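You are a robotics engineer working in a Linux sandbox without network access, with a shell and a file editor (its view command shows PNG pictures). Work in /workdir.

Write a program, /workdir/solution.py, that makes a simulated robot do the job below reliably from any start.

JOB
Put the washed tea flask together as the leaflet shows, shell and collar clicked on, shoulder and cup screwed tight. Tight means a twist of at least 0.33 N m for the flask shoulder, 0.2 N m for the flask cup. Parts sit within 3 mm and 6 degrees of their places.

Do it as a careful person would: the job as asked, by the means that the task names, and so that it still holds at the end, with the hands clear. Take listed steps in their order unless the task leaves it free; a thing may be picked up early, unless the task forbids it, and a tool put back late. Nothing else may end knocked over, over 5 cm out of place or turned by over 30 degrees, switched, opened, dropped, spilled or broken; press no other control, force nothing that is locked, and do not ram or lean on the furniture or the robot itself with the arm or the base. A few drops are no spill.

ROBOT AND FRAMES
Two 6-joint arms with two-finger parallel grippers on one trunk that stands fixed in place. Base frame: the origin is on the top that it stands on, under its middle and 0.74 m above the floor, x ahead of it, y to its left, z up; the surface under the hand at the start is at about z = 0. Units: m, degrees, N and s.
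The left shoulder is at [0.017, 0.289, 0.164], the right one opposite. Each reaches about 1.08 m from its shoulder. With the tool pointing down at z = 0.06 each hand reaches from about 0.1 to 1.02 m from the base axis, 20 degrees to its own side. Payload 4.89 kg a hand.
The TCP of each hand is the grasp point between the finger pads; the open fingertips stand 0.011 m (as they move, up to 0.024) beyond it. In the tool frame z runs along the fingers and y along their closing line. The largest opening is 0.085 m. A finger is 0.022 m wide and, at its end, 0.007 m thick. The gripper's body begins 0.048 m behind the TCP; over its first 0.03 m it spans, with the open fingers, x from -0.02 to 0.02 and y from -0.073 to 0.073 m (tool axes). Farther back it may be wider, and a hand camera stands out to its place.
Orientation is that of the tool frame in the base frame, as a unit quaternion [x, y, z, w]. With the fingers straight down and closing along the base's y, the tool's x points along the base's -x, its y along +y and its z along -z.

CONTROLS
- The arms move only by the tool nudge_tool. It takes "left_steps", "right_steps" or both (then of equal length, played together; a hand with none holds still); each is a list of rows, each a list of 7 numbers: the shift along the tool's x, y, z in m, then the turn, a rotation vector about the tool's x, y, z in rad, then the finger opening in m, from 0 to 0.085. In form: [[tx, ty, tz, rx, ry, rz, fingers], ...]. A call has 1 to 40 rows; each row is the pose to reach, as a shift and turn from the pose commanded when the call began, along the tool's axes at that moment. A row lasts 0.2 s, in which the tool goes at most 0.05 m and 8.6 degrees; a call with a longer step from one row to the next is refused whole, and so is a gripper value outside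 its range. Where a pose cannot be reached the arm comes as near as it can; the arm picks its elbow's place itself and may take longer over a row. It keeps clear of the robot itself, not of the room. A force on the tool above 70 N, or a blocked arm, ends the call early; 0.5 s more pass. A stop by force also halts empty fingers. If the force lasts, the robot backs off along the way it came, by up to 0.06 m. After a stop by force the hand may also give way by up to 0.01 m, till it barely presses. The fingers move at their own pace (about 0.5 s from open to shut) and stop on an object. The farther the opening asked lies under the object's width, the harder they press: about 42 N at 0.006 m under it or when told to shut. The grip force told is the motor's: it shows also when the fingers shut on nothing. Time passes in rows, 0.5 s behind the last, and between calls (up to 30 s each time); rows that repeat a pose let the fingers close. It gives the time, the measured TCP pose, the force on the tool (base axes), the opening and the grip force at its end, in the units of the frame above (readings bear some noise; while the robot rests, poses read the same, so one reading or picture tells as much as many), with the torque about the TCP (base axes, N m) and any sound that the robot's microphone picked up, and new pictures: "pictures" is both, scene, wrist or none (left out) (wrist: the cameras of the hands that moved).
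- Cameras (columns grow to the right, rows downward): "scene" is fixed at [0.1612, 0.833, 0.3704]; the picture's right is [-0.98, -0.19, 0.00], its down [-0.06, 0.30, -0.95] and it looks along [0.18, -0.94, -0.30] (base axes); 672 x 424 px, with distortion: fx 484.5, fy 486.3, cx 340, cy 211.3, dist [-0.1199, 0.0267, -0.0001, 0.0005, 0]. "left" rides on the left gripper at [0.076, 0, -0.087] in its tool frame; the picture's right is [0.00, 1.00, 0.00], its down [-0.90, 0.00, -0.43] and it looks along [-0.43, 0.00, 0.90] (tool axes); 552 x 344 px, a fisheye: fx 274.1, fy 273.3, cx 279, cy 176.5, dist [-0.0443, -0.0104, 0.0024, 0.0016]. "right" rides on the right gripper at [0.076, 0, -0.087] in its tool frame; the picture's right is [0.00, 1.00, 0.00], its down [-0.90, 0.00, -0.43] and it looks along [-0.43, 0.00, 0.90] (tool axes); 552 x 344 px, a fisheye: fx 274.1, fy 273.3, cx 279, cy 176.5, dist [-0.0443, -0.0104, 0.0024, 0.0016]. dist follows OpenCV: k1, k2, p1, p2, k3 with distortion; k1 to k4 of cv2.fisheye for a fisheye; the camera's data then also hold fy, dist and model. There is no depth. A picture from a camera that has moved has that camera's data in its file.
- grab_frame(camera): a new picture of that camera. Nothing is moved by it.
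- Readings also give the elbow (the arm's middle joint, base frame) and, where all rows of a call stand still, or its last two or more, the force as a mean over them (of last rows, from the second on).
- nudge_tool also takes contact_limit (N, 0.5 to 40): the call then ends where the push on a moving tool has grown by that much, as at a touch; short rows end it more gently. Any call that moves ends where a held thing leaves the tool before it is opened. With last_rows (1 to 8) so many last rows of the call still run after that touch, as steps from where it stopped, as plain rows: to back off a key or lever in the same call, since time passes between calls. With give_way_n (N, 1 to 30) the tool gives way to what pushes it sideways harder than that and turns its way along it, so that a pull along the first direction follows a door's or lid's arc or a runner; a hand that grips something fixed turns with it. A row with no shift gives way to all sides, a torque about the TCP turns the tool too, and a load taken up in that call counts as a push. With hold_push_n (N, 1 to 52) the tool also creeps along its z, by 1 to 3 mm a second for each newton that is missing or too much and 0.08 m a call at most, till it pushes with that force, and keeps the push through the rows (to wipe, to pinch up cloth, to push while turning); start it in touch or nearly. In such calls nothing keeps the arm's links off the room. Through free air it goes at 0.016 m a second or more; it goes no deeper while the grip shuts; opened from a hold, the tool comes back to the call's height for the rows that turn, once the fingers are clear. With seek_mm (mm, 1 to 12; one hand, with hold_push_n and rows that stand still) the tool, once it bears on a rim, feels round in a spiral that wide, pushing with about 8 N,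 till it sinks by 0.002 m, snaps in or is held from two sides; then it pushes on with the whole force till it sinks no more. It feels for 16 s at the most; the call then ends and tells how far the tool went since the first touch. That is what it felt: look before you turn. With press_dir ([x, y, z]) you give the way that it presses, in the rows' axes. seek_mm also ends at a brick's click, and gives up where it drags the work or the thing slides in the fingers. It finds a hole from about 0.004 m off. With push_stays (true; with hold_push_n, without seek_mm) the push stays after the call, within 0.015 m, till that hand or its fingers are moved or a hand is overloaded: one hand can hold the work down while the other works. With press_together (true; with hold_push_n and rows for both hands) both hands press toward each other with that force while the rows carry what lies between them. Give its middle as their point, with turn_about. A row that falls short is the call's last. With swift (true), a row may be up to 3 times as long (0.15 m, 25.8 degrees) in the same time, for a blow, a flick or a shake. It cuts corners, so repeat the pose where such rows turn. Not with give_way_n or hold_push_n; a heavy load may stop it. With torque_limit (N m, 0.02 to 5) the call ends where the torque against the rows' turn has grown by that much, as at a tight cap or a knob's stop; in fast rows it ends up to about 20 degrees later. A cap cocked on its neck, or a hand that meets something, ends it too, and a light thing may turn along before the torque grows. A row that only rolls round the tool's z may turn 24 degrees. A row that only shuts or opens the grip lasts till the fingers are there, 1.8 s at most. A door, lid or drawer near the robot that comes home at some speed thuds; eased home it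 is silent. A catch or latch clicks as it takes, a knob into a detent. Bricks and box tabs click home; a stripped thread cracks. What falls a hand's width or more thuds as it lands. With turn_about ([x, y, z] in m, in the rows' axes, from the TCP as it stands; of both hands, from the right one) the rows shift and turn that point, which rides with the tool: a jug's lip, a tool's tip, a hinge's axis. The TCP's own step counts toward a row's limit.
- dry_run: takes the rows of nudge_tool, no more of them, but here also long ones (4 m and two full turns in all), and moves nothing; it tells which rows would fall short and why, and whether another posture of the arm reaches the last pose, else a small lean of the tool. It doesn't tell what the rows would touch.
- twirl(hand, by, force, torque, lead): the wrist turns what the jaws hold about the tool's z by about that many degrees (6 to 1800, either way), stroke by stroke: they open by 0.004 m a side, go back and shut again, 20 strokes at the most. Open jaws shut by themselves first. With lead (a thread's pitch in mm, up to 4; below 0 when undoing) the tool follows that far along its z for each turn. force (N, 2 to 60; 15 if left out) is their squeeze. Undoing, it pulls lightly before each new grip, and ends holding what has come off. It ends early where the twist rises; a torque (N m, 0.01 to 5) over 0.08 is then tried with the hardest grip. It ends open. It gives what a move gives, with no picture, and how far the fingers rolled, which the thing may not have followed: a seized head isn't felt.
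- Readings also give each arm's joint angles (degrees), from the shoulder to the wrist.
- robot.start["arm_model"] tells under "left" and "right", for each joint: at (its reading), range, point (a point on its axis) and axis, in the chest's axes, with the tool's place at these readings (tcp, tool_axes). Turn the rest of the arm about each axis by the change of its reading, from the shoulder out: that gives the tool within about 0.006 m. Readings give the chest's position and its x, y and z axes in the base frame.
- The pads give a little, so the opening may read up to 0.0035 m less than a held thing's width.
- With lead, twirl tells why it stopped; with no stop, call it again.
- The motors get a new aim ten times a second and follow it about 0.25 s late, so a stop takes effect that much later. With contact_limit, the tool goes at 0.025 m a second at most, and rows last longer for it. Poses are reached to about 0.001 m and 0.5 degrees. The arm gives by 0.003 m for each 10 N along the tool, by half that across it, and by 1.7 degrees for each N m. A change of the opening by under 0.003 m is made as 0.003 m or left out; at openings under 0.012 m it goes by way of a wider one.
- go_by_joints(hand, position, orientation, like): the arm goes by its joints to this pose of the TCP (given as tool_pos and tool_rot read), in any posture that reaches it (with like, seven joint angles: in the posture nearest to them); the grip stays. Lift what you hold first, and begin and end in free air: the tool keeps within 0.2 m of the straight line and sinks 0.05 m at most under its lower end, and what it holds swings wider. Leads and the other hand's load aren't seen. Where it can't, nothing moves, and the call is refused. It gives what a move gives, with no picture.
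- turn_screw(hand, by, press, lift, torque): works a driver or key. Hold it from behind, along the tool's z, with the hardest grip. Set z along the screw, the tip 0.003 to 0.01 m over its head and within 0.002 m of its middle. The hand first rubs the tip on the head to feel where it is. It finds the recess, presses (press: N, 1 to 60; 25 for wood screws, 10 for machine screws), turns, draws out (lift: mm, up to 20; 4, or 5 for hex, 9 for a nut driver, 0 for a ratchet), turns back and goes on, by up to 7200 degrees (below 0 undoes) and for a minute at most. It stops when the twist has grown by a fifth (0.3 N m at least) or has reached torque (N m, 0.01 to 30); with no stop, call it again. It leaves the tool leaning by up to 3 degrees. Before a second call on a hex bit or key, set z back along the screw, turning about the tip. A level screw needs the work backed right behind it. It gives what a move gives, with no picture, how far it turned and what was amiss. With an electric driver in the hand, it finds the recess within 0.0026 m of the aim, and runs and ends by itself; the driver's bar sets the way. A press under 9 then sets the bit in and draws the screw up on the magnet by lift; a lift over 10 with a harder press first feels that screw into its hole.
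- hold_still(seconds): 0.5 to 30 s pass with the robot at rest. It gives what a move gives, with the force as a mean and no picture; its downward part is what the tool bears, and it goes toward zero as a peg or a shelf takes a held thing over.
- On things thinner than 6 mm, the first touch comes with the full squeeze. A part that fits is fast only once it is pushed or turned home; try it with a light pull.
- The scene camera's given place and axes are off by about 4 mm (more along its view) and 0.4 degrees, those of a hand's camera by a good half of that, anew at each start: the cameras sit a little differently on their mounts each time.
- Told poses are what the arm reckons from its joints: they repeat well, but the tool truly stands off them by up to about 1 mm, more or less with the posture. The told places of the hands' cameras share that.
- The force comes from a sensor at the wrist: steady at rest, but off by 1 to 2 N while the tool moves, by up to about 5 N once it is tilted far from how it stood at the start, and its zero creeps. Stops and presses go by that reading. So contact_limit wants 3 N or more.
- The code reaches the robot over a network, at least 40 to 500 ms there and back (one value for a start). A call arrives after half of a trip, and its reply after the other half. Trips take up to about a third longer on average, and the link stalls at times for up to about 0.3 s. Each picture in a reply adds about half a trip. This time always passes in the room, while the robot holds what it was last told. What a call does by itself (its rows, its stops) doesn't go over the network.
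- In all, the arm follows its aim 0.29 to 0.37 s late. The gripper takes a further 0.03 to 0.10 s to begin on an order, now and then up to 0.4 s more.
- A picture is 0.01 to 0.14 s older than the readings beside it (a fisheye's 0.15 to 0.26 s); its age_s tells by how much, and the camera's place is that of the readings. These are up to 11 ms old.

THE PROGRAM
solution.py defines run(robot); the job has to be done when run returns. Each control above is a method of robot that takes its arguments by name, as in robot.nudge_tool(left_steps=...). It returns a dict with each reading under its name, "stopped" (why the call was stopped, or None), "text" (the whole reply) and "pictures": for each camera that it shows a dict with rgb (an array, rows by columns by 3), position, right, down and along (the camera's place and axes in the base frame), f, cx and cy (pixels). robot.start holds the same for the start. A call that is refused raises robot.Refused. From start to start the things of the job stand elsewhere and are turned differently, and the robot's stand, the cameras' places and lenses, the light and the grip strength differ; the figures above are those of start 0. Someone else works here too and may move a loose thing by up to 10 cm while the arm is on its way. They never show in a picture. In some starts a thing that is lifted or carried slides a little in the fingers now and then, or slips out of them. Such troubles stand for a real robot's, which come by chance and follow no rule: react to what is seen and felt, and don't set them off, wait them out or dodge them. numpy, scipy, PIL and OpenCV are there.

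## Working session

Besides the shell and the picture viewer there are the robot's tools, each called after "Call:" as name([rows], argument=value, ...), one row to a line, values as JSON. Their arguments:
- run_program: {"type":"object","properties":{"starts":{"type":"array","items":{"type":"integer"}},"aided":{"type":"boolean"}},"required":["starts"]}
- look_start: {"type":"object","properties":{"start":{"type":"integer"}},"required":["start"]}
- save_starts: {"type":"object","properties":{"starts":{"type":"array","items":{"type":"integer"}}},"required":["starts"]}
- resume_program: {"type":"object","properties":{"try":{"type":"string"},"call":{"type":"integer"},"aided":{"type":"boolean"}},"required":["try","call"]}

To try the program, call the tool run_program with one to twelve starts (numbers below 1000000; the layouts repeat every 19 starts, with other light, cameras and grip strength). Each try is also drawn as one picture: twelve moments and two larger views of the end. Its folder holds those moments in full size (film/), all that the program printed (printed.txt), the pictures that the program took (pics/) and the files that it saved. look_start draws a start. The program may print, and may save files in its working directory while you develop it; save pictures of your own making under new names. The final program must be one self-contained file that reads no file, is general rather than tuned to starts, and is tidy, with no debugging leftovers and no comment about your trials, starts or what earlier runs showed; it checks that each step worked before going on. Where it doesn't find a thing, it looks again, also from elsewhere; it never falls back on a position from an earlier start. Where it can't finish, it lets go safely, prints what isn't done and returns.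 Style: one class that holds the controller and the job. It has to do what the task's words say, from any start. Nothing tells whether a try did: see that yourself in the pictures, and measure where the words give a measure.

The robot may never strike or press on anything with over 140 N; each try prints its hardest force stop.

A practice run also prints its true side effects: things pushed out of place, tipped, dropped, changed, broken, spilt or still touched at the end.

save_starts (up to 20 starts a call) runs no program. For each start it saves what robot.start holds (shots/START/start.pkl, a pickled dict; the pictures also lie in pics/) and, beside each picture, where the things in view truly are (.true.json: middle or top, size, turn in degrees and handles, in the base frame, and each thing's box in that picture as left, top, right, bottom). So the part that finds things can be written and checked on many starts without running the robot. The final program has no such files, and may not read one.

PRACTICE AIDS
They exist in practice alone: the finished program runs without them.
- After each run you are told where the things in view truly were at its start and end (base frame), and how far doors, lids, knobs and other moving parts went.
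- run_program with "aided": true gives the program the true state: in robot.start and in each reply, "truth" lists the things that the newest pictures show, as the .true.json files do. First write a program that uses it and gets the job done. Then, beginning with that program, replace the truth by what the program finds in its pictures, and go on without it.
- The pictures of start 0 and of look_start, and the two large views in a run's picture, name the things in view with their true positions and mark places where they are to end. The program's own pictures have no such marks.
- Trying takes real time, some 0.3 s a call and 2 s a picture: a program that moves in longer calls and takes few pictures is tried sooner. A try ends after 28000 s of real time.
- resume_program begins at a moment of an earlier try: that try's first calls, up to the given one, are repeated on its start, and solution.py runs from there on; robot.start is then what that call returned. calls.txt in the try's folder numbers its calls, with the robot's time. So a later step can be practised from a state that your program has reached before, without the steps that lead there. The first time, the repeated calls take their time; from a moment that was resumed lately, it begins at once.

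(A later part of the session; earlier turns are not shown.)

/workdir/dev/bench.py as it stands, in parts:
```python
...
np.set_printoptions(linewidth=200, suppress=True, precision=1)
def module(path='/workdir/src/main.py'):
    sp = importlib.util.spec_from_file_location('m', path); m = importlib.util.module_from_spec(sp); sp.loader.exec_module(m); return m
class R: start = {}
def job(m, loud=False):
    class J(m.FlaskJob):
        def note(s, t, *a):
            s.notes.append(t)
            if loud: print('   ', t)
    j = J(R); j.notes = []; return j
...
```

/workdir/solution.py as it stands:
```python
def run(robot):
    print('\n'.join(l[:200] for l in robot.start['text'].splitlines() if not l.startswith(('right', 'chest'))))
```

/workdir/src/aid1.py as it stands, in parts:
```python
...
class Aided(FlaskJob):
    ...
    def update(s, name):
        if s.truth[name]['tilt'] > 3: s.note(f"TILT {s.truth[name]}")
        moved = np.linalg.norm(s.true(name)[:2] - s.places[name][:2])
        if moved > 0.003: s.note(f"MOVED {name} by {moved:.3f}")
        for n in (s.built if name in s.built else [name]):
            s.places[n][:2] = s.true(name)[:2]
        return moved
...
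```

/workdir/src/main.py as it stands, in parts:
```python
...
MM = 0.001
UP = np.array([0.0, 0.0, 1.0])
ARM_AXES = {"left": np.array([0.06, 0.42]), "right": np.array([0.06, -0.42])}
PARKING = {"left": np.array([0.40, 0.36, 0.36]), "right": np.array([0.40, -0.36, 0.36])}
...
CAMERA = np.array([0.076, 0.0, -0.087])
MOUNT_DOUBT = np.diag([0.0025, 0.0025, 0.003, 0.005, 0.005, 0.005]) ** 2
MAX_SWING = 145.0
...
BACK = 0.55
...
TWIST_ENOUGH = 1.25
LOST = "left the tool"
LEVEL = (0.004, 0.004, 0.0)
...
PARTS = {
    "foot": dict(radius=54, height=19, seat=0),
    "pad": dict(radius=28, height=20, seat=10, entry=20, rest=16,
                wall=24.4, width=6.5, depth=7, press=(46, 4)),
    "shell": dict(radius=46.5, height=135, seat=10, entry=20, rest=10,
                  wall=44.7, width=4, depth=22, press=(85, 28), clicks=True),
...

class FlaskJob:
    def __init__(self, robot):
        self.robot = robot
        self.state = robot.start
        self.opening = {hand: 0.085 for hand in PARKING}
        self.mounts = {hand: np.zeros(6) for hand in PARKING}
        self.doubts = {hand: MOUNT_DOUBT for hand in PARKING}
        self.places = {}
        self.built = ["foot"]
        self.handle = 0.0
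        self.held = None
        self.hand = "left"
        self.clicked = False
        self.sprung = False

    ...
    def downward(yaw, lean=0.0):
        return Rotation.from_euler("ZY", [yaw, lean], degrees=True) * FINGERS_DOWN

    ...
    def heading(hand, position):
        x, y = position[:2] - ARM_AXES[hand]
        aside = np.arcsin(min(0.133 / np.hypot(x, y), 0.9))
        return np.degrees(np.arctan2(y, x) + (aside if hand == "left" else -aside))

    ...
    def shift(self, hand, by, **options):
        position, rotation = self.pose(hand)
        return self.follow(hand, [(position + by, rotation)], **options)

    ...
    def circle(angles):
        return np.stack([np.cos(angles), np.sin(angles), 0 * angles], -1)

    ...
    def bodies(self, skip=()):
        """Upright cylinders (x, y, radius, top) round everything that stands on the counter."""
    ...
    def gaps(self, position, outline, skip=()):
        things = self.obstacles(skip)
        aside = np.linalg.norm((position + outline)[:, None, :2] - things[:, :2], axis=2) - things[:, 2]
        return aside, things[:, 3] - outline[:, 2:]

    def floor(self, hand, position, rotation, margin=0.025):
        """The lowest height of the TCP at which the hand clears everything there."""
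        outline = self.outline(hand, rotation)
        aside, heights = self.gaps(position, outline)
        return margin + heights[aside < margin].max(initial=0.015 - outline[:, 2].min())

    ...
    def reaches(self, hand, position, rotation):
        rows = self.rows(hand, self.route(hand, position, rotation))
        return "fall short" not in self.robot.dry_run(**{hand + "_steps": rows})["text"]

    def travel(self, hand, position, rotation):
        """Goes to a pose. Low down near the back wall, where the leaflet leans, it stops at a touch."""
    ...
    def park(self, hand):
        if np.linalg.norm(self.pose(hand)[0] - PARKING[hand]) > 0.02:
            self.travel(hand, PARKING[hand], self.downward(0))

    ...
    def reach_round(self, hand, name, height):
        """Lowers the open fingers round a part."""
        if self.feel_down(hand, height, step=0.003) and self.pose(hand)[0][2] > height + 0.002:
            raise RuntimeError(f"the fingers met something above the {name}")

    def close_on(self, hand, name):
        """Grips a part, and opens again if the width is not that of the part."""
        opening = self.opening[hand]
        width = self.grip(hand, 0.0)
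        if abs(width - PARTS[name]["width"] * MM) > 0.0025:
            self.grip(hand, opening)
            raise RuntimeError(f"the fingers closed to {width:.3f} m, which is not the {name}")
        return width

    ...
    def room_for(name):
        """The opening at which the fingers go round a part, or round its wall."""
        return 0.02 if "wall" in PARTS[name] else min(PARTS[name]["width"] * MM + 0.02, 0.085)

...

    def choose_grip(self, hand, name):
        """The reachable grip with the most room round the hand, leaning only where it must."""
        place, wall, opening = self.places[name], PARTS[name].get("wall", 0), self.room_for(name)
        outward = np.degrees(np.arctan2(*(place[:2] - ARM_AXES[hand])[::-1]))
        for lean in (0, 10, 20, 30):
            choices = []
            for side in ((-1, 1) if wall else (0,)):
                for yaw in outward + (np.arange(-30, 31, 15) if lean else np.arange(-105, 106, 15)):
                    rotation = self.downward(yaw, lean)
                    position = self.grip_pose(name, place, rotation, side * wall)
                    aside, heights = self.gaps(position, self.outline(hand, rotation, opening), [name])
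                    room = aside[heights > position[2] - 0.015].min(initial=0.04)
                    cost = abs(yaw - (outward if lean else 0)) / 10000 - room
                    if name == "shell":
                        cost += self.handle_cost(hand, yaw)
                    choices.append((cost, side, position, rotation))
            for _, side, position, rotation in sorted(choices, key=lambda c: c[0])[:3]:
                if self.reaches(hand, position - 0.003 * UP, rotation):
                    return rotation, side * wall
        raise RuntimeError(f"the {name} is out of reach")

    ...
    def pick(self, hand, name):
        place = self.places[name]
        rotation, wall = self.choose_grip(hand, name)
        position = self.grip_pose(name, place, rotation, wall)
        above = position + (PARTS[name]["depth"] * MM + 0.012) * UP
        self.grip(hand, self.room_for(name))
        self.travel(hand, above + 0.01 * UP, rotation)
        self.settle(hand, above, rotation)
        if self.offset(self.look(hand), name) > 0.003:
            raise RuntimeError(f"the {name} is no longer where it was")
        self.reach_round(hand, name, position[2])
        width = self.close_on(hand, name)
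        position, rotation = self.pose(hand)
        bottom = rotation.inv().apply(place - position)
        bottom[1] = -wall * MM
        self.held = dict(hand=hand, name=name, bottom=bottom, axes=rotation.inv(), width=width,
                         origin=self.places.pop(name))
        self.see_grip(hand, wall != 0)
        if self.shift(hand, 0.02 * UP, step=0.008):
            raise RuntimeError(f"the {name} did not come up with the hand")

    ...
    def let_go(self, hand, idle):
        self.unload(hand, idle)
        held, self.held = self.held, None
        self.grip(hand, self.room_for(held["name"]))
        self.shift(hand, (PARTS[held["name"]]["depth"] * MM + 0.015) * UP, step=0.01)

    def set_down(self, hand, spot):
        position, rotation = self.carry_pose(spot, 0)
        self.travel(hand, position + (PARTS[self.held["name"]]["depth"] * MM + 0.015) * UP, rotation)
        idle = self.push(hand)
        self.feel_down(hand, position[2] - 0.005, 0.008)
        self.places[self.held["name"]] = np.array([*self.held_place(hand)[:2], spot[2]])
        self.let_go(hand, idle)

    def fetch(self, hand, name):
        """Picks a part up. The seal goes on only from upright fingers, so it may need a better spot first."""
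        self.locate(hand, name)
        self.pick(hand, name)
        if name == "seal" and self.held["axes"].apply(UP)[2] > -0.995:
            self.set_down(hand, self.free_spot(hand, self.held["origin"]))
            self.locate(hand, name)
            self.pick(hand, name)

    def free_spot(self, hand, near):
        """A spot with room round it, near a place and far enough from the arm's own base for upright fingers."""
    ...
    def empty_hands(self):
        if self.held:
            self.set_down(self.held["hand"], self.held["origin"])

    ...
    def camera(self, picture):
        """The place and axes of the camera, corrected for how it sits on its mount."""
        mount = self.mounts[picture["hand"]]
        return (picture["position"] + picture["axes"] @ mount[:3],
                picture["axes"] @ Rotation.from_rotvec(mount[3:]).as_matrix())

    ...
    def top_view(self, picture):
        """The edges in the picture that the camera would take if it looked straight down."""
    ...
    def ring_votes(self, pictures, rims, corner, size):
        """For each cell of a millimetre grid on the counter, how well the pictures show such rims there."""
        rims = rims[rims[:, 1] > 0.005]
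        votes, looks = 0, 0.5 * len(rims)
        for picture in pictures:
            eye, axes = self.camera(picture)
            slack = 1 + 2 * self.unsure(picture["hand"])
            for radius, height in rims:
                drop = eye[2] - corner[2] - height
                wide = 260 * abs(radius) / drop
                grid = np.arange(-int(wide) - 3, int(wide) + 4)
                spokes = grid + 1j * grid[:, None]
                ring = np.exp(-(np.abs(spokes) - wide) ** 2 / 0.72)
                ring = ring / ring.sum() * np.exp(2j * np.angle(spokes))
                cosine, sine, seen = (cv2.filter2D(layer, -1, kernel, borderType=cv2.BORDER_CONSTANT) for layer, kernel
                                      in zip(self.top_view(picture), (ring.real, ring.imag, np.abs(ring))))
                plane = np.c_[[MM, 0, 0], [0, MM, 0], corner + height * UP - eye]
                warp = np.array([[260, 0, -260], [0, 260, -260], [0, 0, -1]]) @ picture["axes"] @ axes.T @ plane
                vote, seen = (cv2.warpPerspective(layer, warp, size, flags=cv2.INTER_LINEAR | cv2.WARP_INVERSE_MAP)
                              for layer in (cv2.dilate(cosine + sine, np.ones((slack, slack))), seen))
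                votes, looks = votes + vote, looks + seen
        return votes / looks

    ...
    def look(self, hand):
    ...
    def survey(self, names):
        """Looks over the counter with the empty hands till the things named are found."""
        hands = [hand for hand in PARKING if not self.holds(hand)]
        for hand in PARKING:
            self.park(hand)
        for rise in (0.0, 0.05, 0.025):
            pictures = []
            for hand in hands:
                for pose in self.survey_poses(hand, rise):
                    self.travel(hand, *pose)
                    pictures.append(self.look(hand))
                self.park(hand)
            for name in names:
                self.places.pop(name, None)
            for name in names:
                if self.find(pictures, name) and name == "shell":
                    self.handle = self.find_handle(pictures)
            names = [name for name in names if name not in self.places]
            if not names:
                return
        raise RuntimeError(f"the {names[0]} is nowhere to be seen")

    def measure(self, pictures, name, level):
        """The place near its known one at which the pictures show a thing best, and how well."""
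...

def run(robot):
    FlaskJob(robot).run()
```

```bash
cd /workdir && python - <<'E'
s=open('src/main.py').read()
def rep(a,b,n=1):
    global s
    assert s.count(a)==n,(a,s.count(a)); s=s.replace(a,b)
rep('''

class FlaskJob:''','''
# Parts that may come to lie on their side when they slip out: their profile as (radius, height), and the
# height, the width and the slant to their axis at which they are then gripped.
SIDES = {
    "liner": dict(profile=[(21, 0), (21, 9), (34, 15), (36.5, 26), (36.5, 138), (24, 158), (15, 161), (15, 185)],
                  grip=120, width=73, slant=80),
    "strainer": dict(profile=[(7, 0), (11.5, 5), (12, 38), (15.8, 41), (15.8, 62)], grip=52, width=31.5, slant=65),
    "cork": dict(profile=[(10.5, 0), (13, 14), (16, 17), (16.4, 31)], grip=22, width=32.5, slant=60),
    "cup": dict(profile=[(30.1, 0), (30.1, 38), (27.8, 66), (26, 69)], grip=30, width=60.5, slant=60),
}


class FlaskJob:''')
rep('''        self.places = {}
''','''        self.places = {}
        self.homes = {}
''')
rep('''    def close_on(self, hand, name):
        """Grips a part, and opens again if the width is not that of the part."""
        opening = self.opening[hand]
        width = self.grip(hand, 0.0)
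        if abs(width - PARTS[name]["width"] * MM) > 0.0025:''','''    def close_on(self, hand, name, grips=PARTS):
        """Grips a part, and opens again if the width is not that of the part."""
        opening = self.opening[hand]
        width = self.grip(hand, 0.0)
        if abs(width - grips[name]["width"] * MM) > 0.0025:''')
rep('''    def choose_grip(self, hand, name):''','''    def clearance(self, position, outline, skip=()):
        aside, heights = self.gaps(position, outline, skip)
        return aside[heights > position[2] - 0.015].min(initial=0.04)

    def choose_grip(self, hand, name):''')
rep('''                    aside, heights = self.gaps(position, self.outline(hand, rotation, opening), [name])
                    room = aside[heights > position[2] - 0.015].min(initial=0.04)
''','''                    room = self.clearance(position, self.outline(hand, rotation, opening), [name])
''')
rep('''        self.held = dict(hand=hand, name=name, bottom=bottom, axes=rotation.inv(), width=width,
                         origin=self.places.pop(name))
''','''        self.held = dict(hand=hand, name=name, bottom=bottom, axes=rotation.inv(), width=width,
                         room=self.room_for(name))
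        self.homes[name] = self.places.pop(name)
''')
rep('''self.grip(hand, self.room_for(held["name"]))''','''self.grip(hand, held["room"])''')
rep('''self.free_spot(hand, self.held["origin"])''','''self.free_spot(hand, self.homes[name])''')
rep('''self.set_down(self.held["hand"], self.held["origin"])''','''self.set_down(self.held["hand"], self.homes[self.held["name"]])''')
rep('''            for name in names:
                self.places.pop(name, None)
''','''            self.homes.update({name: self.places.pop(name) for name in names if name in self.places})
''')
rep('''            if not names:
                return
        raise''','''            if not names:
                return
            if names[0] in SIDES and names[0] in self.homes and not self.held:
                self.stand_up(pictures, names[0])
        raise''')
rep('''

def run(robot):''','''
    # ---- a part that lies on its side, at a pose: x, y and z of its middle, heading and rise of its axis

    def contour(self, name):
        """A closed line round a part seen from its side: along its axis, across it and towards the eye."""
        radii, heights = MM * np.array(SIDES[name]["profile"]).T
        course = np.r_[0, np.cumsum(np.hypot(np.diff(radii), np.diff(heights)))]
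        side = np.stack([np.interp(np.linspace(0, course[-1], 17), course, values)
                         for values in (heights - heights[-1] / 2, radii, 0 * radii)], 1)
        bow = np.roll(self.circle(np.linspace(0, np.pi, 8)[1:-1]), 1, axis=1)
        bottom, top = (end * [1, 0, 0] + end[1] * bow for end in side[[0, -1]])
        return np.r_[side, top, side[::-1] * [1, -1, 1], bottom[::-1], side[:1]]

    def side_votes(self, pictures, name, poses, blur):
        """How well the pictures show the contour of a part at each of some poses."""
        votes, looks = np.zeros(len(poses)), np.full(len(poses), 0.5)
        for picture in pictures:
            eye, axes = self.camera(picture)
            rays = poses[:, :3] - eye
            steep = np.linalg.norm(rays[:, :2], axis=1) < -0.55 * rays[:, 2]
            along = self.circle(poses[steep, 3]) * np.cos(poses[steep, 4:]) + UP * np.sin(poses[steep, 4:])
            across = np.cross(along, rays[steep])
            across /= np.linalg.norm(across, axis=1, keepdims=True)
            points = rays[steep, None] + self.contour(name) @ np.stack([along, across, np.cross(along, across)], 1)
            points = points @ (TOP_LENS @ picture["axes"] @ axes.T).T
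            pixels = (points[..., 0] + 1j * points[..., 1]) / points[..., 2]
            runs, middles = np.diff(pixels), (pixels[:, 1:] + pixels[:, :-1] + 1 + 1j) / 2
            layers = cv2.GaussianBlur(np.dstack(self.top_view(picture)), (0, 0), blur)
            cosine, sine, seen = layers[np.int32(middles.imag).clip(0, 520), np.int32(middles.real).clip(0, 520)].T
            votes[steep] -= ((cosine - 1j * sine) * (runs / runs.conj()).T).real.mean(0)
            looks[steep] += seen.mean(0)
        return votes / looks

    def side_fit(self, pictures, name, poses):
        """Closes in, from some poses, on the one that the pictures bear out best. Returns how well, and it."""
        scatter = np.random.default_rng(0)
        for spread in 0.7 ** np.arange(9):
            votes = self.side_votes(pictures, name, poses, 0.5 + 2 * spread)
            best = poses[np.argsort(-votes)[:300]]
            steps = scatter.normal(size=(20, *best.shape)) * [0.005, 0.005, 0.003, 0.1, 0.06]
            poses = np.r_[best, *(best + spread * steps)]
        return votes.max(), best[0]

    def find_lying(self, pictures, name):
        """Searches the pictures for a lying part and looks closely at what comes up. Returns its pose, if any."""
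        part, things = PARTS[name], self.bodies()
        poses = np.array(np.meshgrid(np.arange(0.14, 0.62, 0.008), np.arange(-0.56, 0.56, 0.008),
                                     part["radius"] * MM + 0.002, np.arange(24) * np.pi / 12, 0)).reshape(5, -1).T
        poses = poses[(np.linalg.norm(poses[:, None, :2] - things[:, :2], axis=2) > things[:, 2] + 0.01).all(1)]
        for _ in range(3):
            vote, pose = self.side_fit(pictures, name, poses)
            self.note(f"lying {name} {np.round(pose, 3)} vote {vote:.2f}", True)
            poses = poses[np.linalg.norm(poses[:, :2] - pose[:2], axis=1) > 0.04]
            hand = "left" if pose[1] > self.places["foot"][1] else "right"
            close = []
            for turn in (-90, 90):
                rotation = self.downward(self.heading(hand, pose) + turn)
                position = pose[:3] - rotation.apply([0.036, 0, 0.05 + 0.65 * part["height"] * MM])
                position[2] = max(position[2], self.floor(hand, position, rotation))
                if self.reaches(hand, position, rotation):
                    self.travel(hand, position, rotation)
                    close.append(self.look(hand))
            self.park(hand)
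            both_ends = np.repeat([pose, pose * [1, 1, 1, 1, -1] + [0, 0, 0, np.pi, 0]], 150, axis=0)
            vote, pose = self.side_fit(close + pictures, name, both_ends)
            self.note(f"   close {np.round(pose, 3)} vote {vote:.2f} {self.side_votes(close, name, pose[None], 0.6)} views {len(close)}", True)
            if self.side_votes(close, name, pose[None], 0.6)[0] > LYING_MATCH:
                return pose
        return None

    def slanted_room(self, hand, position, rotation):
        """How far a slanted hand keeps from things and from the counter, and its wrist from the back wall."""
        outline = self.outline(hand, rotation, 0.085)
        wrist = position + rotation.apply(WRIST)
        return min(self.clearance(position, outline), position[2] + outline[:, 2].min() + 0.01, BACK + 0.05 - wrist[0])

    def choose_slant(self, name, pose):
        """A hand, its grip on the lying part and its pose with the part upright at its old place.

        There the hand slants across its arm and away from the flask, which keeps the wrist off the counter.
        """
        side, home = SIDES[name], self.homes[name]
        lying = Rotation.from_euler("ZY", [pose[3], np.pi / 2 - pose[4]])
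        choices = []
        for hand, own in (("left", 1), ("right", -1)):
            outward = np.degrees(np.arctan2(*(home[:2] - ARM_AXES[hand])[::-1]))
            for slant in (self.downward(180, side["slant"]), self.downward(0, -side["slant"])):
                grip = side["grip"] * MM * UP - slant.apply([0, 0, 0.005])
                taking = pose[:3] + lying.apply(grip - PARTS[name]["height"] / 2 * MM * UP), lying * slant
                for turn in (-90, 90, -65, 65):
                    spin = Rotation.from_euler("z", outward + 180 + turn, degrees=True)
                    setting = home + spin.apply(grip), spin * slant
                    wrist = setting[0] + setting[1].apply(WRIST)
                    room = min(self.slanted_room(hand, *taking), self.slanted_room(hand, *setting))
                    if room > 0 and own * (wrist - self.places["foot"])[1] > 0.13:
                        choices.append((0.01 * abs(wrist[1]) - min(room, 0.02), hand, taking, setting))
        for _, hand, taking, setting in sorted(choices, key=lambda choice: choice[0]):
            if self.reaches(hand, *taking) and self.reaches(hand, *setting):
                return hand, taking, setting
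        raise RuntimeError(f"the {name} lies on its side where it cannot be taken")

    def stand_up(self, pictures, name):
        """Stands a part up again where it stood before, if the pictures show it lying somewhere."""
        pose = self.find_lying(pictures, name)
        if pose is None:
            return
        hand, (position, rotation), (target, upright) = self.choose_slant(name, pose)
        self.note(f"stand up {hand} {np.round(position, 3)} {np.round(rotation.apply(UP), 2)} to {np.round(target, 3)} {np.round(upright.apply(UP), 2)}", True)
        room = min(SIDES[name]["width"] * MM + 0.02, 0.085)
        self.grip(hand, room)
        self.travel(hand, position + 0.09 * UP, rotation)
        self.reach_round(hand, name, position[2])
        self.held = dict(hand=hand, name=name, bottom=upright.inv().apply(self.homes[name] - target),
                         axes=upright.inv(), width=self.close_on(hand, name, SIDES), room=room)
        self.shift(hand, (PARKING[hand][2] - position[2]) * UP, step=0.02)
        self.set_down(hand, self.homes[name])
        self.park(hand)
        print(f"The {name} lay on its side and is set down again.")


def run(robot):''')
rep('''warp = np.array([[260, 0, -260], [0, 260, -260], [0, 0, -1]]) @ picture''','''warp = TOP_LENS @ picture''')
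rep('''MOUNT_DOUBT =''','''WRIST = np.array([0.0, 0.0, -0.242])
TOP_LENS = np.array([[260, 0, -260], [0, 260, -260], [0, 0, -1]])
MOUNT_DOUBT =''')
rep('''LOST = "left''','''LYING_MATCH = 0.3
LOST = "left''')
open('src/main.py','w').write(s)
E
cat > dev/lie5.py <<'E'
import sys; sys.path.insert(0,'dev')
from bench import *
m=module(); MM=0.001
for r in sys.argv[1:]:
    fs=sorted(glob.glob(f'runs/{r}/shot_*'))
    fs=fs[-12:] if not r.startswith('072') else [f for f in fs if 'survey' in f][12:24]
    pics=[picture(m,f) for f in fs]; j=job(m)
    for p in pics: j.mounts[p['hand']]=p['mount']
    T={t['name'].split()[-1]:t for p in pics for t in p['truth']}
    for n in m.SIDES:
        if n in T and 70<T[n]['tilt']<110 and T[n]['centre'][2]>0:
            order=list(m.PARTS); j.places={k:np.array([*T[k]['centre'][:2],0.004]) for k in order if k in T and k!=n}
            things=j.bodies(); part=m.PARTS[n]
            poses = np.array(np.meshgrid(np.arange(0.14, 0.62, 0.008), np.arange(-0.56, 0.56, 0.008), part["radius"] * MM + 0.002, np.arange(24) * np.pi / 12, 0)).reshape(5, -1).T
            poses = poses[(np.linalg.norm(poses[:, None, :2] - things[:, :2], axis=2) > things[:, 2] + 0.01).all(1)]
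            out=[]
            for k in range(3):
                v,p=j.side_fit(pics,n,poses); poses=poses[np.linalg.norm(poses[:,:2]-p[:2],axis=1)>0.04]
                e=np.linalg.norm(p[:3]-T[n]['centre']); out.append(f"{v:.2f}"+('*' if e<0.01 else f"@{p[0]:.2f},{p[1]:.2f}"))
            print(r,n,*out,flush=True)
E
(python dev/lie5.py 072_start179 079_start200 079_start201 079_start202 081_start208 > /tmp/a.txt & python dev/lie5.py 081_start209 081_start210 081_start211 > /tmp/b.txt; wait); cat /tmp/a.txt /tmp/b.txt
```

```text
072_start179 liner 0.52* 0.35@0.16,0.40 0.35@0.37,0.21
079_start200 strainer 0.45@0.16,-0.17 0.43@0.22,0.12 0.41*
079_start200 cup 0.72* 0.45@0.58,-0.13 0.44@0.13,0.42
079_start201 liner 0.47* 0.38@0.58,-0.17 0.37@0.58,0.02
079_start202 liner 0.48* 0.35@0.16,0.40 0.37@0.35,0.52
081_start208 liner 0.34@0.17,0.38 0.34@0.17,-0.39 0.32@0.15,0.41
081_start208 strainer 0.54* 0.43@0.61,-0.05 0.42@0.27,-0.22
081_start208 cork 0.57* 0.50@0.28,-0.21 0.43@0.20,-0.27
081_start209 liner 0.55* 0.38@0.57,-0.14 0.37@0.57,-0.09
081_start209 strainer 0.48* 0.44@0.38,0.04 0.42@0.53,0.12
081_start209 cork 0.58* 0.48@0.37,0.04 0.47@0.57,-0.17
081_start209 cup 0.65* 0.52@0.56,-0.14 0.47@0.35,-0.01
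081_start210 liner 0.48* 0.35@0.14,0.42 0.35@0.31,0.52
081_start210 strainer 0.55* 0.45@0.48,-0.39 0.38@0.18,-0.21
081_start210 cork 0.61* 0.46@0.48,-0.38 0.46@0.50,0.05
081_start210 cup 0.45@0.21,0.44 0.46* 0.44@0.16,-0.30
081_start211 liner 0.38@0.16,-0.39 0.40@0.63,-0.06 0.34@0.16,0.39
081_start211 strainer 0.41@0.23,-0.08 0.40@0.23,-0.10 0.40@0.53,-0.20
081_start211 cork 0.50@0.53,-0.19 0.53* 0.47@0.23,-0.07
```

```bash
cd /workdir && cp solution.py dev/last_dev_solution.py; cp src/final_v6.py solution.py && wc -l solution.py src/main.py && ls && ls dev src && cat fin.sh mk.sh
```

```text
  1011 solution.py
  1159 src/main.py
  2170 total
__pycache__
dev
fin.sh
mk.sh
pics
runs
shots
solution.py
src
start0
view
dev:
bench.py
bench1.py
bench2.py
blur.py
c6.pkl
cal1.py
cal2.py
cam.py
camtool.py
camtool2.py
det1.py
det2.py
e1.py
ed.py
ex1.py
ex10.py
ex11.py
ex12.py
ex13.py
ex14.py
ex15.py
ex16.py
ex17.py
ex2.py
ex3.py
ex4.py
ex5.py
ex6.py
ex7.py
ex8.py
ex9.py
eyes.py
fit.py
fp.py
fp0.pkl
fp1.pkl
fp2.py
fp3.py
geo1.pkl
geo1.py
geo2.pkl
hough.pkl
hough1.py
inhand1.py
last_dev_solution.py
lay.py
lib.py
lie0.py
lie1.py
lie2.py
lie3.py
lie4.py
lie5.py
loc1.py
marg.py
mover1.py
over.py
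pair1.py
prof.py
refine1.py
res.py
res2.py
res3.py
show.py
slide1.py
slide2.py
slide3.py
sum.sh
x1.py
x2.py
x3.py
x4.py
x5.py
x6.py
x7.py
x8.py
x9.py
xb.py
xbase.py
xc.py
xd.py
xe.py
xt.py

src:
aid.py
aid1.py
final_v4.py
final_v5.py
final_v6.py
main.py
main_v1.py
main_v2.py
main_v3.py
main_v4.py
main_v5.py
main_v6.py
mech1.py
vis1.py
#!/bin/sh
# build the final solution: main without the log lines
cd /workdir; grep -v '^ *self\.note(' src/main.py > solution.py; python -m py_compile solution.py; grep -c note solution.py; wc -l solution.py
#!/bin/sh
# build a practice solution: main + logging wrapper (+ optional experiment)
cd /workdir; cat src/main.py src/aid.py "$@" > solution.py; python -m py_compile solution.py
```

```bash
cd /workdir && sed -n 1,420p src/main.py
```

```text
"""Puts the tea flask together: pad, shell, liner, seal, shoulder, collar, strainer, cork and cup on the foot."""
import cv2
import numpy as np
from scipy.spatial.transform import Rotation

MM = 0.001
UP = np.array([0.0, 0.0, 1.0])
ARM_AXES = {"left": np.array([0.06, 0.42]), "right": np.array([0.06, -0.42])}
PARKING = {"left": np.array([0.40, 0.36, 0.36]), "right": np.array([0.40, -0.36, 0.36])}
SURVEY = ((0.45, 0.36, 0), (0.45, 0.18, 0), (0.45, 0.0, 0), (0.30, 0.02, -90), (0.28, 0.18, 0), (0.30, 0.34, 90))
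FINGERS_DOWN = Rotation.from_euler("y", 180, degrees=True)
CAMERA = np.array([0.076, 0.0, -0.087])
WRIST = np.array([0.0, 0.0, -0.242])
TOP_LENS = np.array([[260, 0, -260], [0, 260, -260], [0, 0, -1]])
MOUNT_DOUBT = np.diag([0.0025, 0.0025, 0.003, 0.005, 0.005, 0.005]) ** 2
MAX_SWING = 145.0
STIFFNESS = 2300.0
TRAY = 0.004
BACK = 0.55
TWIST_AIM = 1.5
TWIST_ENOUGH = 1.25
LYING_MATCH = 0.3
LOST = "left the tool"
LEVEL = (0.004, 0.004, 0.0)

# The parts in the leaflet's order, lengths in mm. Heights of a part's underside on the flask: where it
# first meets the flask (entry), where it comes to lie (rest) and where it belongs (seat). It is gripped
# over a width, depth below its top, and by its wall at that radius if one is given. press is the finger
# opening and the force (N) that send it home. A screwed part is tight at a twist (N m), and a push (N)
# keeps the flask from turning along with it.
PARTS = {
    "foot": dict(radius=54, height=19, seat=0),
    "pad": dict(radius=28, height=20, seat=10, entry=20, rest=16,
                wall=24.4, width=6.5, depth=7, press=(46, 4)),
    "shell": dict(radius=46.5, height=135, seat=10, entry=20, rest=10,
                  wall=44.7, width=4, depth=22, press=(85, 28), clicks=True),
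    "liner": dict(radius=37, height=185, seat=19, entry=145, rest=19,
                  width=32, depth=20, press=(22, 4)),
    "seal": dict(radius=22.5, height=12, seat=177, entry=204, rest=197,
                 wall=17.2, width=9, depth=5, press=(36, 12)),
    "shoulder": dict(radius=51, height=69, seat=135, entry=204, rest=143,
                     width=54, depth=22, press=(30, 4), tight=0.33, push=28),
    "collar": dict(radius=26, height=16, seat=193, entry=204, rest=195,
                   width=52, depth=8, press=(40, 28), clicks=True),
    "strainer": dict(radius=16, height=62, seat=162, entry=209, rest=162,
                     width=31.5, depth=10, press=(22, 6)),
    "cork": dict(radius=16.5, height=31, seat=207, entry=224, rest=207,
                 width=32.5, depth=9, press=(16, 10)),
    "cup": dict(radius=30.5, height=69, seat=178, entry=238, rest=184,
                width=60.5, depth=47, press=(20, 4), tight=0.2, push=22),
}

# How the loose parts look from above: circular edges as (radius, height), inner edges with a negative
# radius, and a circle on a face whose colour is warm or neutral. They are searched for in this order.
# A match under the least one is something else, such as a drawing on the leaflet.
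LOOKS = {
    "shoulder": dict(rims=[(-16.7, 69), (51.3, 16), (20.4, 69), (26.8, 58)], face=(42, 28), warm=False, least=0.42),
    "pad": dict(rims=[(28, 20), (-8.5, 9), (27.7, 0)], face=(26, 20), warm=True, least=0.5),
    "shell": dict(rims=[(-43.9, 135), (46.7, 134), (46.5, 0)], face=(45.2, 135), warm=True, least=0.38),
    "seal": dict(rims=[(22.5, 12), (-16.2, 12)], face=(19.3, 12), warm=False, least=0.53),
    "foot": dict(rims=[(53.9, 7.7), (-40.1, 15), (53.3, 0)], face=(47, 8), warm=False, least=0.33),
    "cup": dict(rims=[(27.8, 66.5), (26.1, 69), (30.1, 0)], face=(15, 69), warm=True, least=0.46),
    "cork": dict(rims=[(16.4, 31)], face=(9, 31), warm=True, least=0.64),
    "collar": dict(rims=[(-23.5, 15.5), (26, 16), (24.8, 0), (-21.4, 1.3)], face=(24.5, 14), warm=False, least=0.38),
    "liner": dict(rims=[(-12.7, 185), (15.7, 185), (36.4, 135), (22, 158)], face=(29, 146), warm=False, least=0.28),
    "strainer": dict(rims=[(15.8, 62), (-13.1, 62)], face=(14.5, 62), warm=False, least=0.38),
}

# How the flask looks, by the last part put on.
STAGES = {
    "foot": LOOKS["foot"],
    "pad": LOOKS["foot"],
    "shell": dict(rims=[(-43.9, 145), (46.7, 144), (-28, 30)], face=(45.2, 145), warm=True),
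    "liner": dict(rims=[(-12.7, 204), (15.7, 204), (36.4, 154), (22, 177)], face=(29, 165), warm=False),
    "seal": dict(rims=[(-43.9, 145), (46.7, 144)], face=(45.2, 145), warm=True),
    "shoulder": dict(rims=[(51.3, 151), (-16.7, 204), (26.8, 193)], face=(42, 163), warm=False),
    "collar": dict(rims=[(51.3, 151), (25.9, 209), (-16.7, 204)], face=(42, 163), warm=False),
    "strainer": dict(rims=[(51.3, 151), (25.9, 209), (-13.1, 224), (15.8, 224)], face=(42, 163), warm=False),
    "cork": dict(rims=[(51.3, 151), (25.9, 209), (16.4, 238)], face=(9, 238), warm=True),
    "cup": dict(rims=[(51.3, 151), (27.8, 244.5), (26.1, 247)], face=(15, 247), warm=True),
}

# Parts that may come to lie on their side when they slip out: their profile as (radius, height), and the
# height, the width and the slant to their axis at which they are then gripped.
SIDES = {
    "liner": dict(profile=[(21, 0), (21, 9), (34, 15), (36.5, 26), (36.5, 138), (24, 158), (15, 161), (15, 185)],
                  grip=120, width=73, slant=80),
    "strainer": dict(profile=[(7, 0), (11.5, 5), (12, 38), (15.8, 41), (15.8, 62)], grip=52, width=31.5, slant=65),
    "cork": dict(profile=[(10.5, 0), (13, 14), (16, 17), (16.4, 31)], grip=22, width=32.5, slant=60),
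    "cup": dict(profile=[(30.1, 0), (30.1, 38), (27.8, 66), (26, 69)], grip=30, width=60.5, slant=60),
}


class FlaskJob:
    def __init__(self, robot):
        self.robot = robot
        self.state = robot.start
        self.opening = {hand: 0.085 for hand in PARKING}
        self.mounts = {hand: np.zeros(6) for hand in PARKING}
        self.doubts = {hand: MOUNT_DOUBT for hand in PARKING}
        self.places = {}
        self.homes = {}
        self.built = ["foot"]
        self.handle = 0.0
        self.held = None
        self.hand = "left"
        self.clicked = False
        self.sprung = False

    # ---- arms

    @staticmethod
    def downward(yaw, lean=0.0):
        return Rotation.from_euler("ZY", [yaw, lean], degrees=True) * FINGERS_DOWN

    @staticmethod
    def fingertip(opening):
        return np.sqrt(0.0567 ** 2 - (opening / 2 - 0.0055) ** 2) - 0.032

    @staticmethod
    def wrap(angle):
        return (angle + 180.0) % 360.0 - 180.0

    @staticmethod
    def heading(hand, position):
        x, y = position[:2] - ARM_AXES[hand]
        aside = np.arcsin(min(0.133 / np.hypot(x, y), 0.9))
        return np.degrees(np.arctan2(y, x) + (aside if hand == "left" else -aside))

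    def yaw(self, hand, position, rotation):
        across = rotation.apply([0, 1, 0])
        heading = self.heading(hand, position)
        return heading + self.wrap(np.degrees(np.arctan2(-across[0], across[1])) - heading)

    def pose(self, hand):
        return (np.array(self.state[hand + "_tool_pos"], float),
                Rotation.from_quat(self.state[hand + "_tool_rot"]))

    def push(self, hand):
        return self.state.get(hand + "_mean force", self.state[hand + "_ft_force"])[2]

    def rows(self, hand, poses):
        position, rotation = self.pose(hand)
        back = rotation.inv()
        return [[*back.apply(p - position), *(back * r).as_rotvec(), self.opening[hand]]
                for p, r in poses]

    def holds(self, hand):
        return self.held is not None and self.held["hand"] == hand

    def nudge(self, hand, rows, **limits):
        """Plays rows, listens to the catches and notices a lost part. Returns why it stopped early, if it did."""
        self.state = self.robot.nudge_tool(**{hand + "_steps": [list(map(float, r)) for r in rows]}, **limits)
        heard = " ".join(line for line in self.state["text"].splitlines() if line.startswith("heard"))
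        self.clicked |= "snap" in heard or "click" in heard
        self.sprung |= "pop" in heard
        stopped = self.state["stopped"] or ""
        if self.holds(hand):
            name, width = self.held["name"], self.state[hand + "_grip_width"]
            if LOST in stopped or self.state[hand + "_grip_force"] < 1.0 or width < 0.001:
                self.held = None
                raise RuntimeError(f"the {name} slipped out of the fingers")
            if width < self.held["width"] - 0.003:
                self.held["width"] = 0.0
                raise RuntimeError(f"the {name} has slid to the fingertips")
        return stopped

    def follow(self, hand, corners, step=0.035, **limits):
        """Goes straight from corner to corner. Returns why it stopped early, if it did."""
        poses = []
        p0, r0 = self.pose(hand)
        for p1, r1 in corners:
            turn = (r0.inv() * r1).as_rotvec()
            count = int(np.ceil(max(np.linalg.norm(p1 - p0) / step, np.linalg.norm(turn) / 0.14)))
            poses += [(p0 + t * (p1 - p0), r0 * Rotation.from_rotvec(t * turn))
                      for t in np.linspace(0, 1, count + 1)[1:]]
            poses.append((p1, r1))
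            p0, r0 = p1, r1
        for first in range(0, len(poses), 40):
            stopped = self.nudge(hand, self.rows(hand, poses[first:first + 40]), **limits)
            if stopped:
                return stopped
        return ""

    def shift(self, hand, by, **options):
        position, rotation = self.pose(hand)
        return self.follow(hand, [(position + by, rotation)], **options)

    def grip(self, hand, opening):
        self.opening[hand] = opening
        self.nudge(hand, [[0, 0, 0, 0, 0, 0, opening]] * 2)
        return self.state[hand + "_grip_width"]

    def outline(self, hand, rotation, opening=None):
        """Points on the underside of the hand and of what it holds, from the TCP in base axes."""
        opening = self.opening[hand] if opening is None else opening
        half, tip = opening / 2, self.fingertip(opening)
        points = [[x, side * y, z] for side in (-1, 1) for x, y, z in (
            (0.011, half + 0.006, tip), (-0.011, half + 0.006, tip), (0.0, half + 0.022, -0.012),
            (0.02, 0.073, -0.04), (-0.02, 0.073, -0.04), (0.0, 0.03, -0.04), (-0.04, 0.025, -0.07),
            (0.05, 0.04, -0.065), (0.05, 0.0, -0.065), (0.1, 0.04, -0.065), (0.1, 0.0, -0.065))]
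        if self.holds(hand):
            name = self.held["name"]
            rim = self.circle(np.linspace(0, 2 * np.pi, 12, endpoint=False)) * self.extent(name)
            points += [self.held["bottom"], *(self.held["bottom"] + self.held["axes"].apply(rim))]
        return rotation.apply(points)

    @staticmethod
    def circle(angles):
        return np.stack([np.cos(angles), np.sin(angles), 0 * angles], -1)

    @staticmethod
    def extent(name):
        return 0.09 if name == "shell" else PARTS[name]["radius"] * MM

    def bodies(self, skip=()):
        """Upright cylinders (x, y, radius, top) round everything that stands on the counter."""
        things = []
        for name, place in self.places.items():
            for part in [] if name in skip else self.built if name == "foot" else [name]:
                top = PARTS[part]["height"] + (PARTS[part]["rest"] if name != part else 0)
                things.append([*place[:2], PARTS[part]["radius"] * MM, place[2] + top * MM])
        return np.array(things).reshape(-1, 4)

    def obstacles(self, skip=()):
        """The bodies and the shell's handle, which may point anywhere once the flask has been twisted."""
        things = list(self.bodies(skip))
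        jug = "foot" if "shell" in self.built else "shell"
        if jug in self.places and jug not in skip:
            for angle in range(0, 360, 30) if "shoulder" in self.built else [self.handle]:
                x, y, z = self.places[jug] + 0.07 * self.circle(np.radians(angle))
                things.append([x, y, 0.025, z + 0.11])
        return np.array(things).reshape(-1, 4)

    def gaps(self, position, outline, skip=()):
        things = self.obstacles(skip)
        aside = np.linalg.norm((position + outline)[:, None, :2] - things[:, :2], axis=2) - things[:, 2]
        return aside, things[:, 3] - outline[:, 2:]

    def floor(self, hand, position, rotation, margin=0.025):
        """The lowest height of the TCP at which the hand clears everything there."""
        outline = self.outline(hand, rotation)
        aside, heights = self.gaps(position, outline)
        return margin + heights[aside < margin].max(initial=0.015 - outline[:, 2].min())

    def route(self, hand, position, rotation):
        """Corners of the way to a pose: up, across as high as the things there ask for, down."""
        p0, r0 = self.pose(hand)
        swing = self.yaw(hand, position, rotation) - self.yaw(hand, p0, r0)
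        tilt = (r0.inv() * Rotation.from_euler("z", -swing, degrees=True) * rotation).as_rotvec()
        line = [(p0 + t * (position - p0),
                 Rotation.from_euler("z", t * swing, degrees=True) * r0 * Rotation.from_rotvec(t * tilt))
                for t in np.linspace(0, 1, 25)]
        top = max(p0[2], position[2], *(self.floor(hand, p, r) for p, r in line))
        across = line[::12] if abs(swing) > 150 else line[::24]
        return [(np.array([*p[:2], top]), r) for p, r in across] + [(position, rotation)]

    def reaches(self, hand, position, rotation):
        rows = self.rows(hand, self.route(hand, position, rotation))
        return "fall short" not in self.robot.dry_run(**{hand + "_steps": rows})["text"]

    def travel(self, hand, position, rotation):
        """Goes to a pose. Low down near the back wall, where the leaflet leans, it stops at a touch."""
        limits = dict(contact_limit=12.0) if position[0] > BACK and position[2] < 0.27 else {}
        step = 0.025 if self.holds(hand) else 0.04
        for _ in range(2):
            stopped = self.follow(hand, self.route(hand, position, rotation), step, **limits)
            if LOST not in stopped:
                break
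        if stopped or np.linalg.norm(self.pose(hand)[0] - position) > 0.01:
            raise RuntimeError(f"the {hand} hand did not get where it should")

    def settle(self, hand, position, rotation):
        for _ in range(3):
            now, turned = self.pose(hand)
            if np.linalg.norm(now - position) < 0.0003 and (turned.inv() * rotation).magnitude() < 0.003:
                return
            self.follow(hand, [(position, rotation)])

    def park(self, hand):
        if np.linalg.norm(self.pose(hand)[0] - PARKING[hand]) > 0.02:
            self.travel(hand, PARKING[hand], self.downward(0))

    def feel_down(self, hand, height, slack=0.002, step=0.002):
        """Lowers the TCP to a height and returns whether it met something.

        A touch more than the slack above that height counts only if it comes twice at the same spot.
        """
        last = np.inf
        for _ in range(4):
            if not self.shift(hand, (height - self.pose(hand)[0][2]) * UP, step=step, contact_limit=4.0):
                return False
            now = self.pose(hand)[0][2]
            if now < height + slack or now > last - 0.001:
                break
            last = now
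        return True

    def reach_round(self, hand, name, height):
        """Lowers the open fingers round a part."""
        if self.feel_down(hand, height, step=0.003) and self.pose(hand)[0][2] > height + 0.002:
            raise RuntimeError(f"the fingers met something above the {name}")

    def close_on(self, hand, name, grips=PARTS):
        """Grips a part, and opens again if the width is not that of the part."""
        opening = self.opening[hand]
        width = self.grip(hand, 0.0)
        if abs(width - grips[name]["width"] * MM) > 0.0025:
            self.grip(hand, opening)
            raise RuntimeError(f"the fingers closed to {width:.3f} m, which is not the {name}")
        return width

    def bear_down(self, hand, force, rows=10):
        self.nudge(hand, [[0, 0, 0, 0, 0, 0, self.opening[hand]]] * rows, hold_push_n=force)

    def click_in(self, hand, force):
        """Pushes at an even pace, since a jolt can spring an earlier catch, and harder if nothing clicks."""
        for more in (force, force / 2):
            if not self.clicked:
                self.shift(hand, -more / STIFFNESS * UP, step=0.001)

    def unload(self, hand, idle):
        for _ in range(3):
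            load = self.push(hand) - idle
            if load < 2.0:
                return
            self.shift(hand, load / STIFFNESS * UP)

    # ---- picking up and setting down

    @staticmethod
    def room_for(name):
        """The opening at which the fingers go round a part, or round its wall."""
        return 0.02 if "wall" in PARTS[name] else min(PARTS[name]["width"] * MM + 0.02, 0.085)

    def grip_pose(self, name, place, rotation, wall=0.0):
        part = PARTS[name]
        tips = place + (part["height"] - part["depth"]) * MM * UP
        return tips + rotation.apply([0, wall * MM, -self.fingertip(part["width"] * MM)])

    def clearance(self, position, outline, skip=()):
        aside, heights = self.gaps(position, outline, skip)
        return aside[heights > position[2] - 0.015].min(initial=0.04)

    def choose_grip(self, hand, name):
        """The reachable grip with the most room round the hand, leaning only where it must."""
        place, wall, opening = self.places[name], PARTS[name].get("wall", 0), self.room_for(name)
        outward = np.degrees(np.arctan2(*(place[:2] - ARM_AXES[hand])[::-1]))
        for lean in (0, 10, 20, 30):
            choices = []
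            for side in ((-1, 1) if wall else (0,)):
                for yaw in outward + (np.arange(-30, 31, 15) if lean else np.arange(-105, 106, 15)):
                    rotation = self.downward(yaw, lean)
                    position = self.grip_pose(name, place, rotation, side * wall)
                    room = self.clearance(position, self.outline(hand, rotation, opening), [name])
                    cost = abs(yaw - (outward if lean else 0)) / 10000 - room
                    if name == "shell":
                        cost += self.handle_cost(hand, yaw)
                    choices.append((cost, side, position, rotation))
            for _, side, position, rotation in sorted(choices, key=lambda c: c[0])[:3]:
                if self.reaches(hand, position - 0.003 * UP, rotation):
                    return rotation, side * wall
        raise RuntimeError(f"the {name} is out of reach")

    def handle_cost(self, hand, yaw):
        swing = self.wrap(yaw + 180 - self.handle - self.heading(hand, self.places["foot"]))
        return max(abs(swing) - 100, 0) / 1000

    def pick(self, hand, name):
        place = self.places[name]
        rotation, wall = self.choose_grip(hand, name)
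        position = self.grip_pose(name, place, rotation, wall)
        above = position + (PARTS[name]["depth"] * MM + 0.012) * UP
        self.grip(hand, self.room_for(name))
        self.travel(hand, above + 0.01 * UP, rotation)
        self.settle(hand, above, rotation)
        if self.offset(self.look(hand), name) > 0.003:
            raise RuntimeError(f"the {name} is no longer where it was")
        self.reach_round(hand, name, position[2])
        width = self.close_on(hand, name)
        position, rotation = self.pose(hand)
        bottom = rotation.inv().apply(place - position)
        bottom[1] = -wall * MM
        self.held = dict(hand=hand, name=name, bottom=bottom, axes=rotation.inv(), width=width,
                         room=self.room_for(name))
        self.homes[name] = self.places.pop(name)
        self.see_grip(hand, wall != 0)
        if self.shift(hand, 0.02 * UP, step=0.008):
            raise RuntimeError(f"the {name} did not come up with the hand")

    def carry_pose(self, bottom, spin):
        """The pose of the TCP that stands the held part upright at a place, turned about its axis."""
        axes = self.held["axes"]
        rotation = Rotation.from_euler("z", spin, degrees=True) * axes.inv()
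        return bottom - rotation.apply(self.held["bottom"]), rotation

    def held_place(self, hand):
        position, rotation = self.pose(hand)
        return position + rotation.apply(self.held["bottom"])

    def held_height(self, hand):
        return self.held_place(hand)[2] - self.places["foot"][2]

    def let_go(self, hand, idle):
        self.unload(hand, idle)
        held, self.held = self.held, None
        self.grip(hand, held["room"])
        self.shift(hand, (PARTS[held["name"]]["depth"] * MM + 0.015) * UP, step=0.01)

    def set_down(self, hand, spot):
        position, rotation = self.carry_pose(spot, 0)
        self.travel(hand, position + (PARTS[self.held["name"]]["depth"] * MM + 0.015) * UP, rotation)
        idle = self.push(hand)
        self.feel_down(hand, position[2] - 0.005, 0.008)
        self.places[self.held["name"]] = np.array([*self.held_place(hand)[:2], spot[2]])
        self.let_go(hand, idle)

    def fetch(self, hand, name):
        """Picks a part up. The seal goes on only from upright fingers, so it may need a better spot first."""
        self.locate(hand, name)
```

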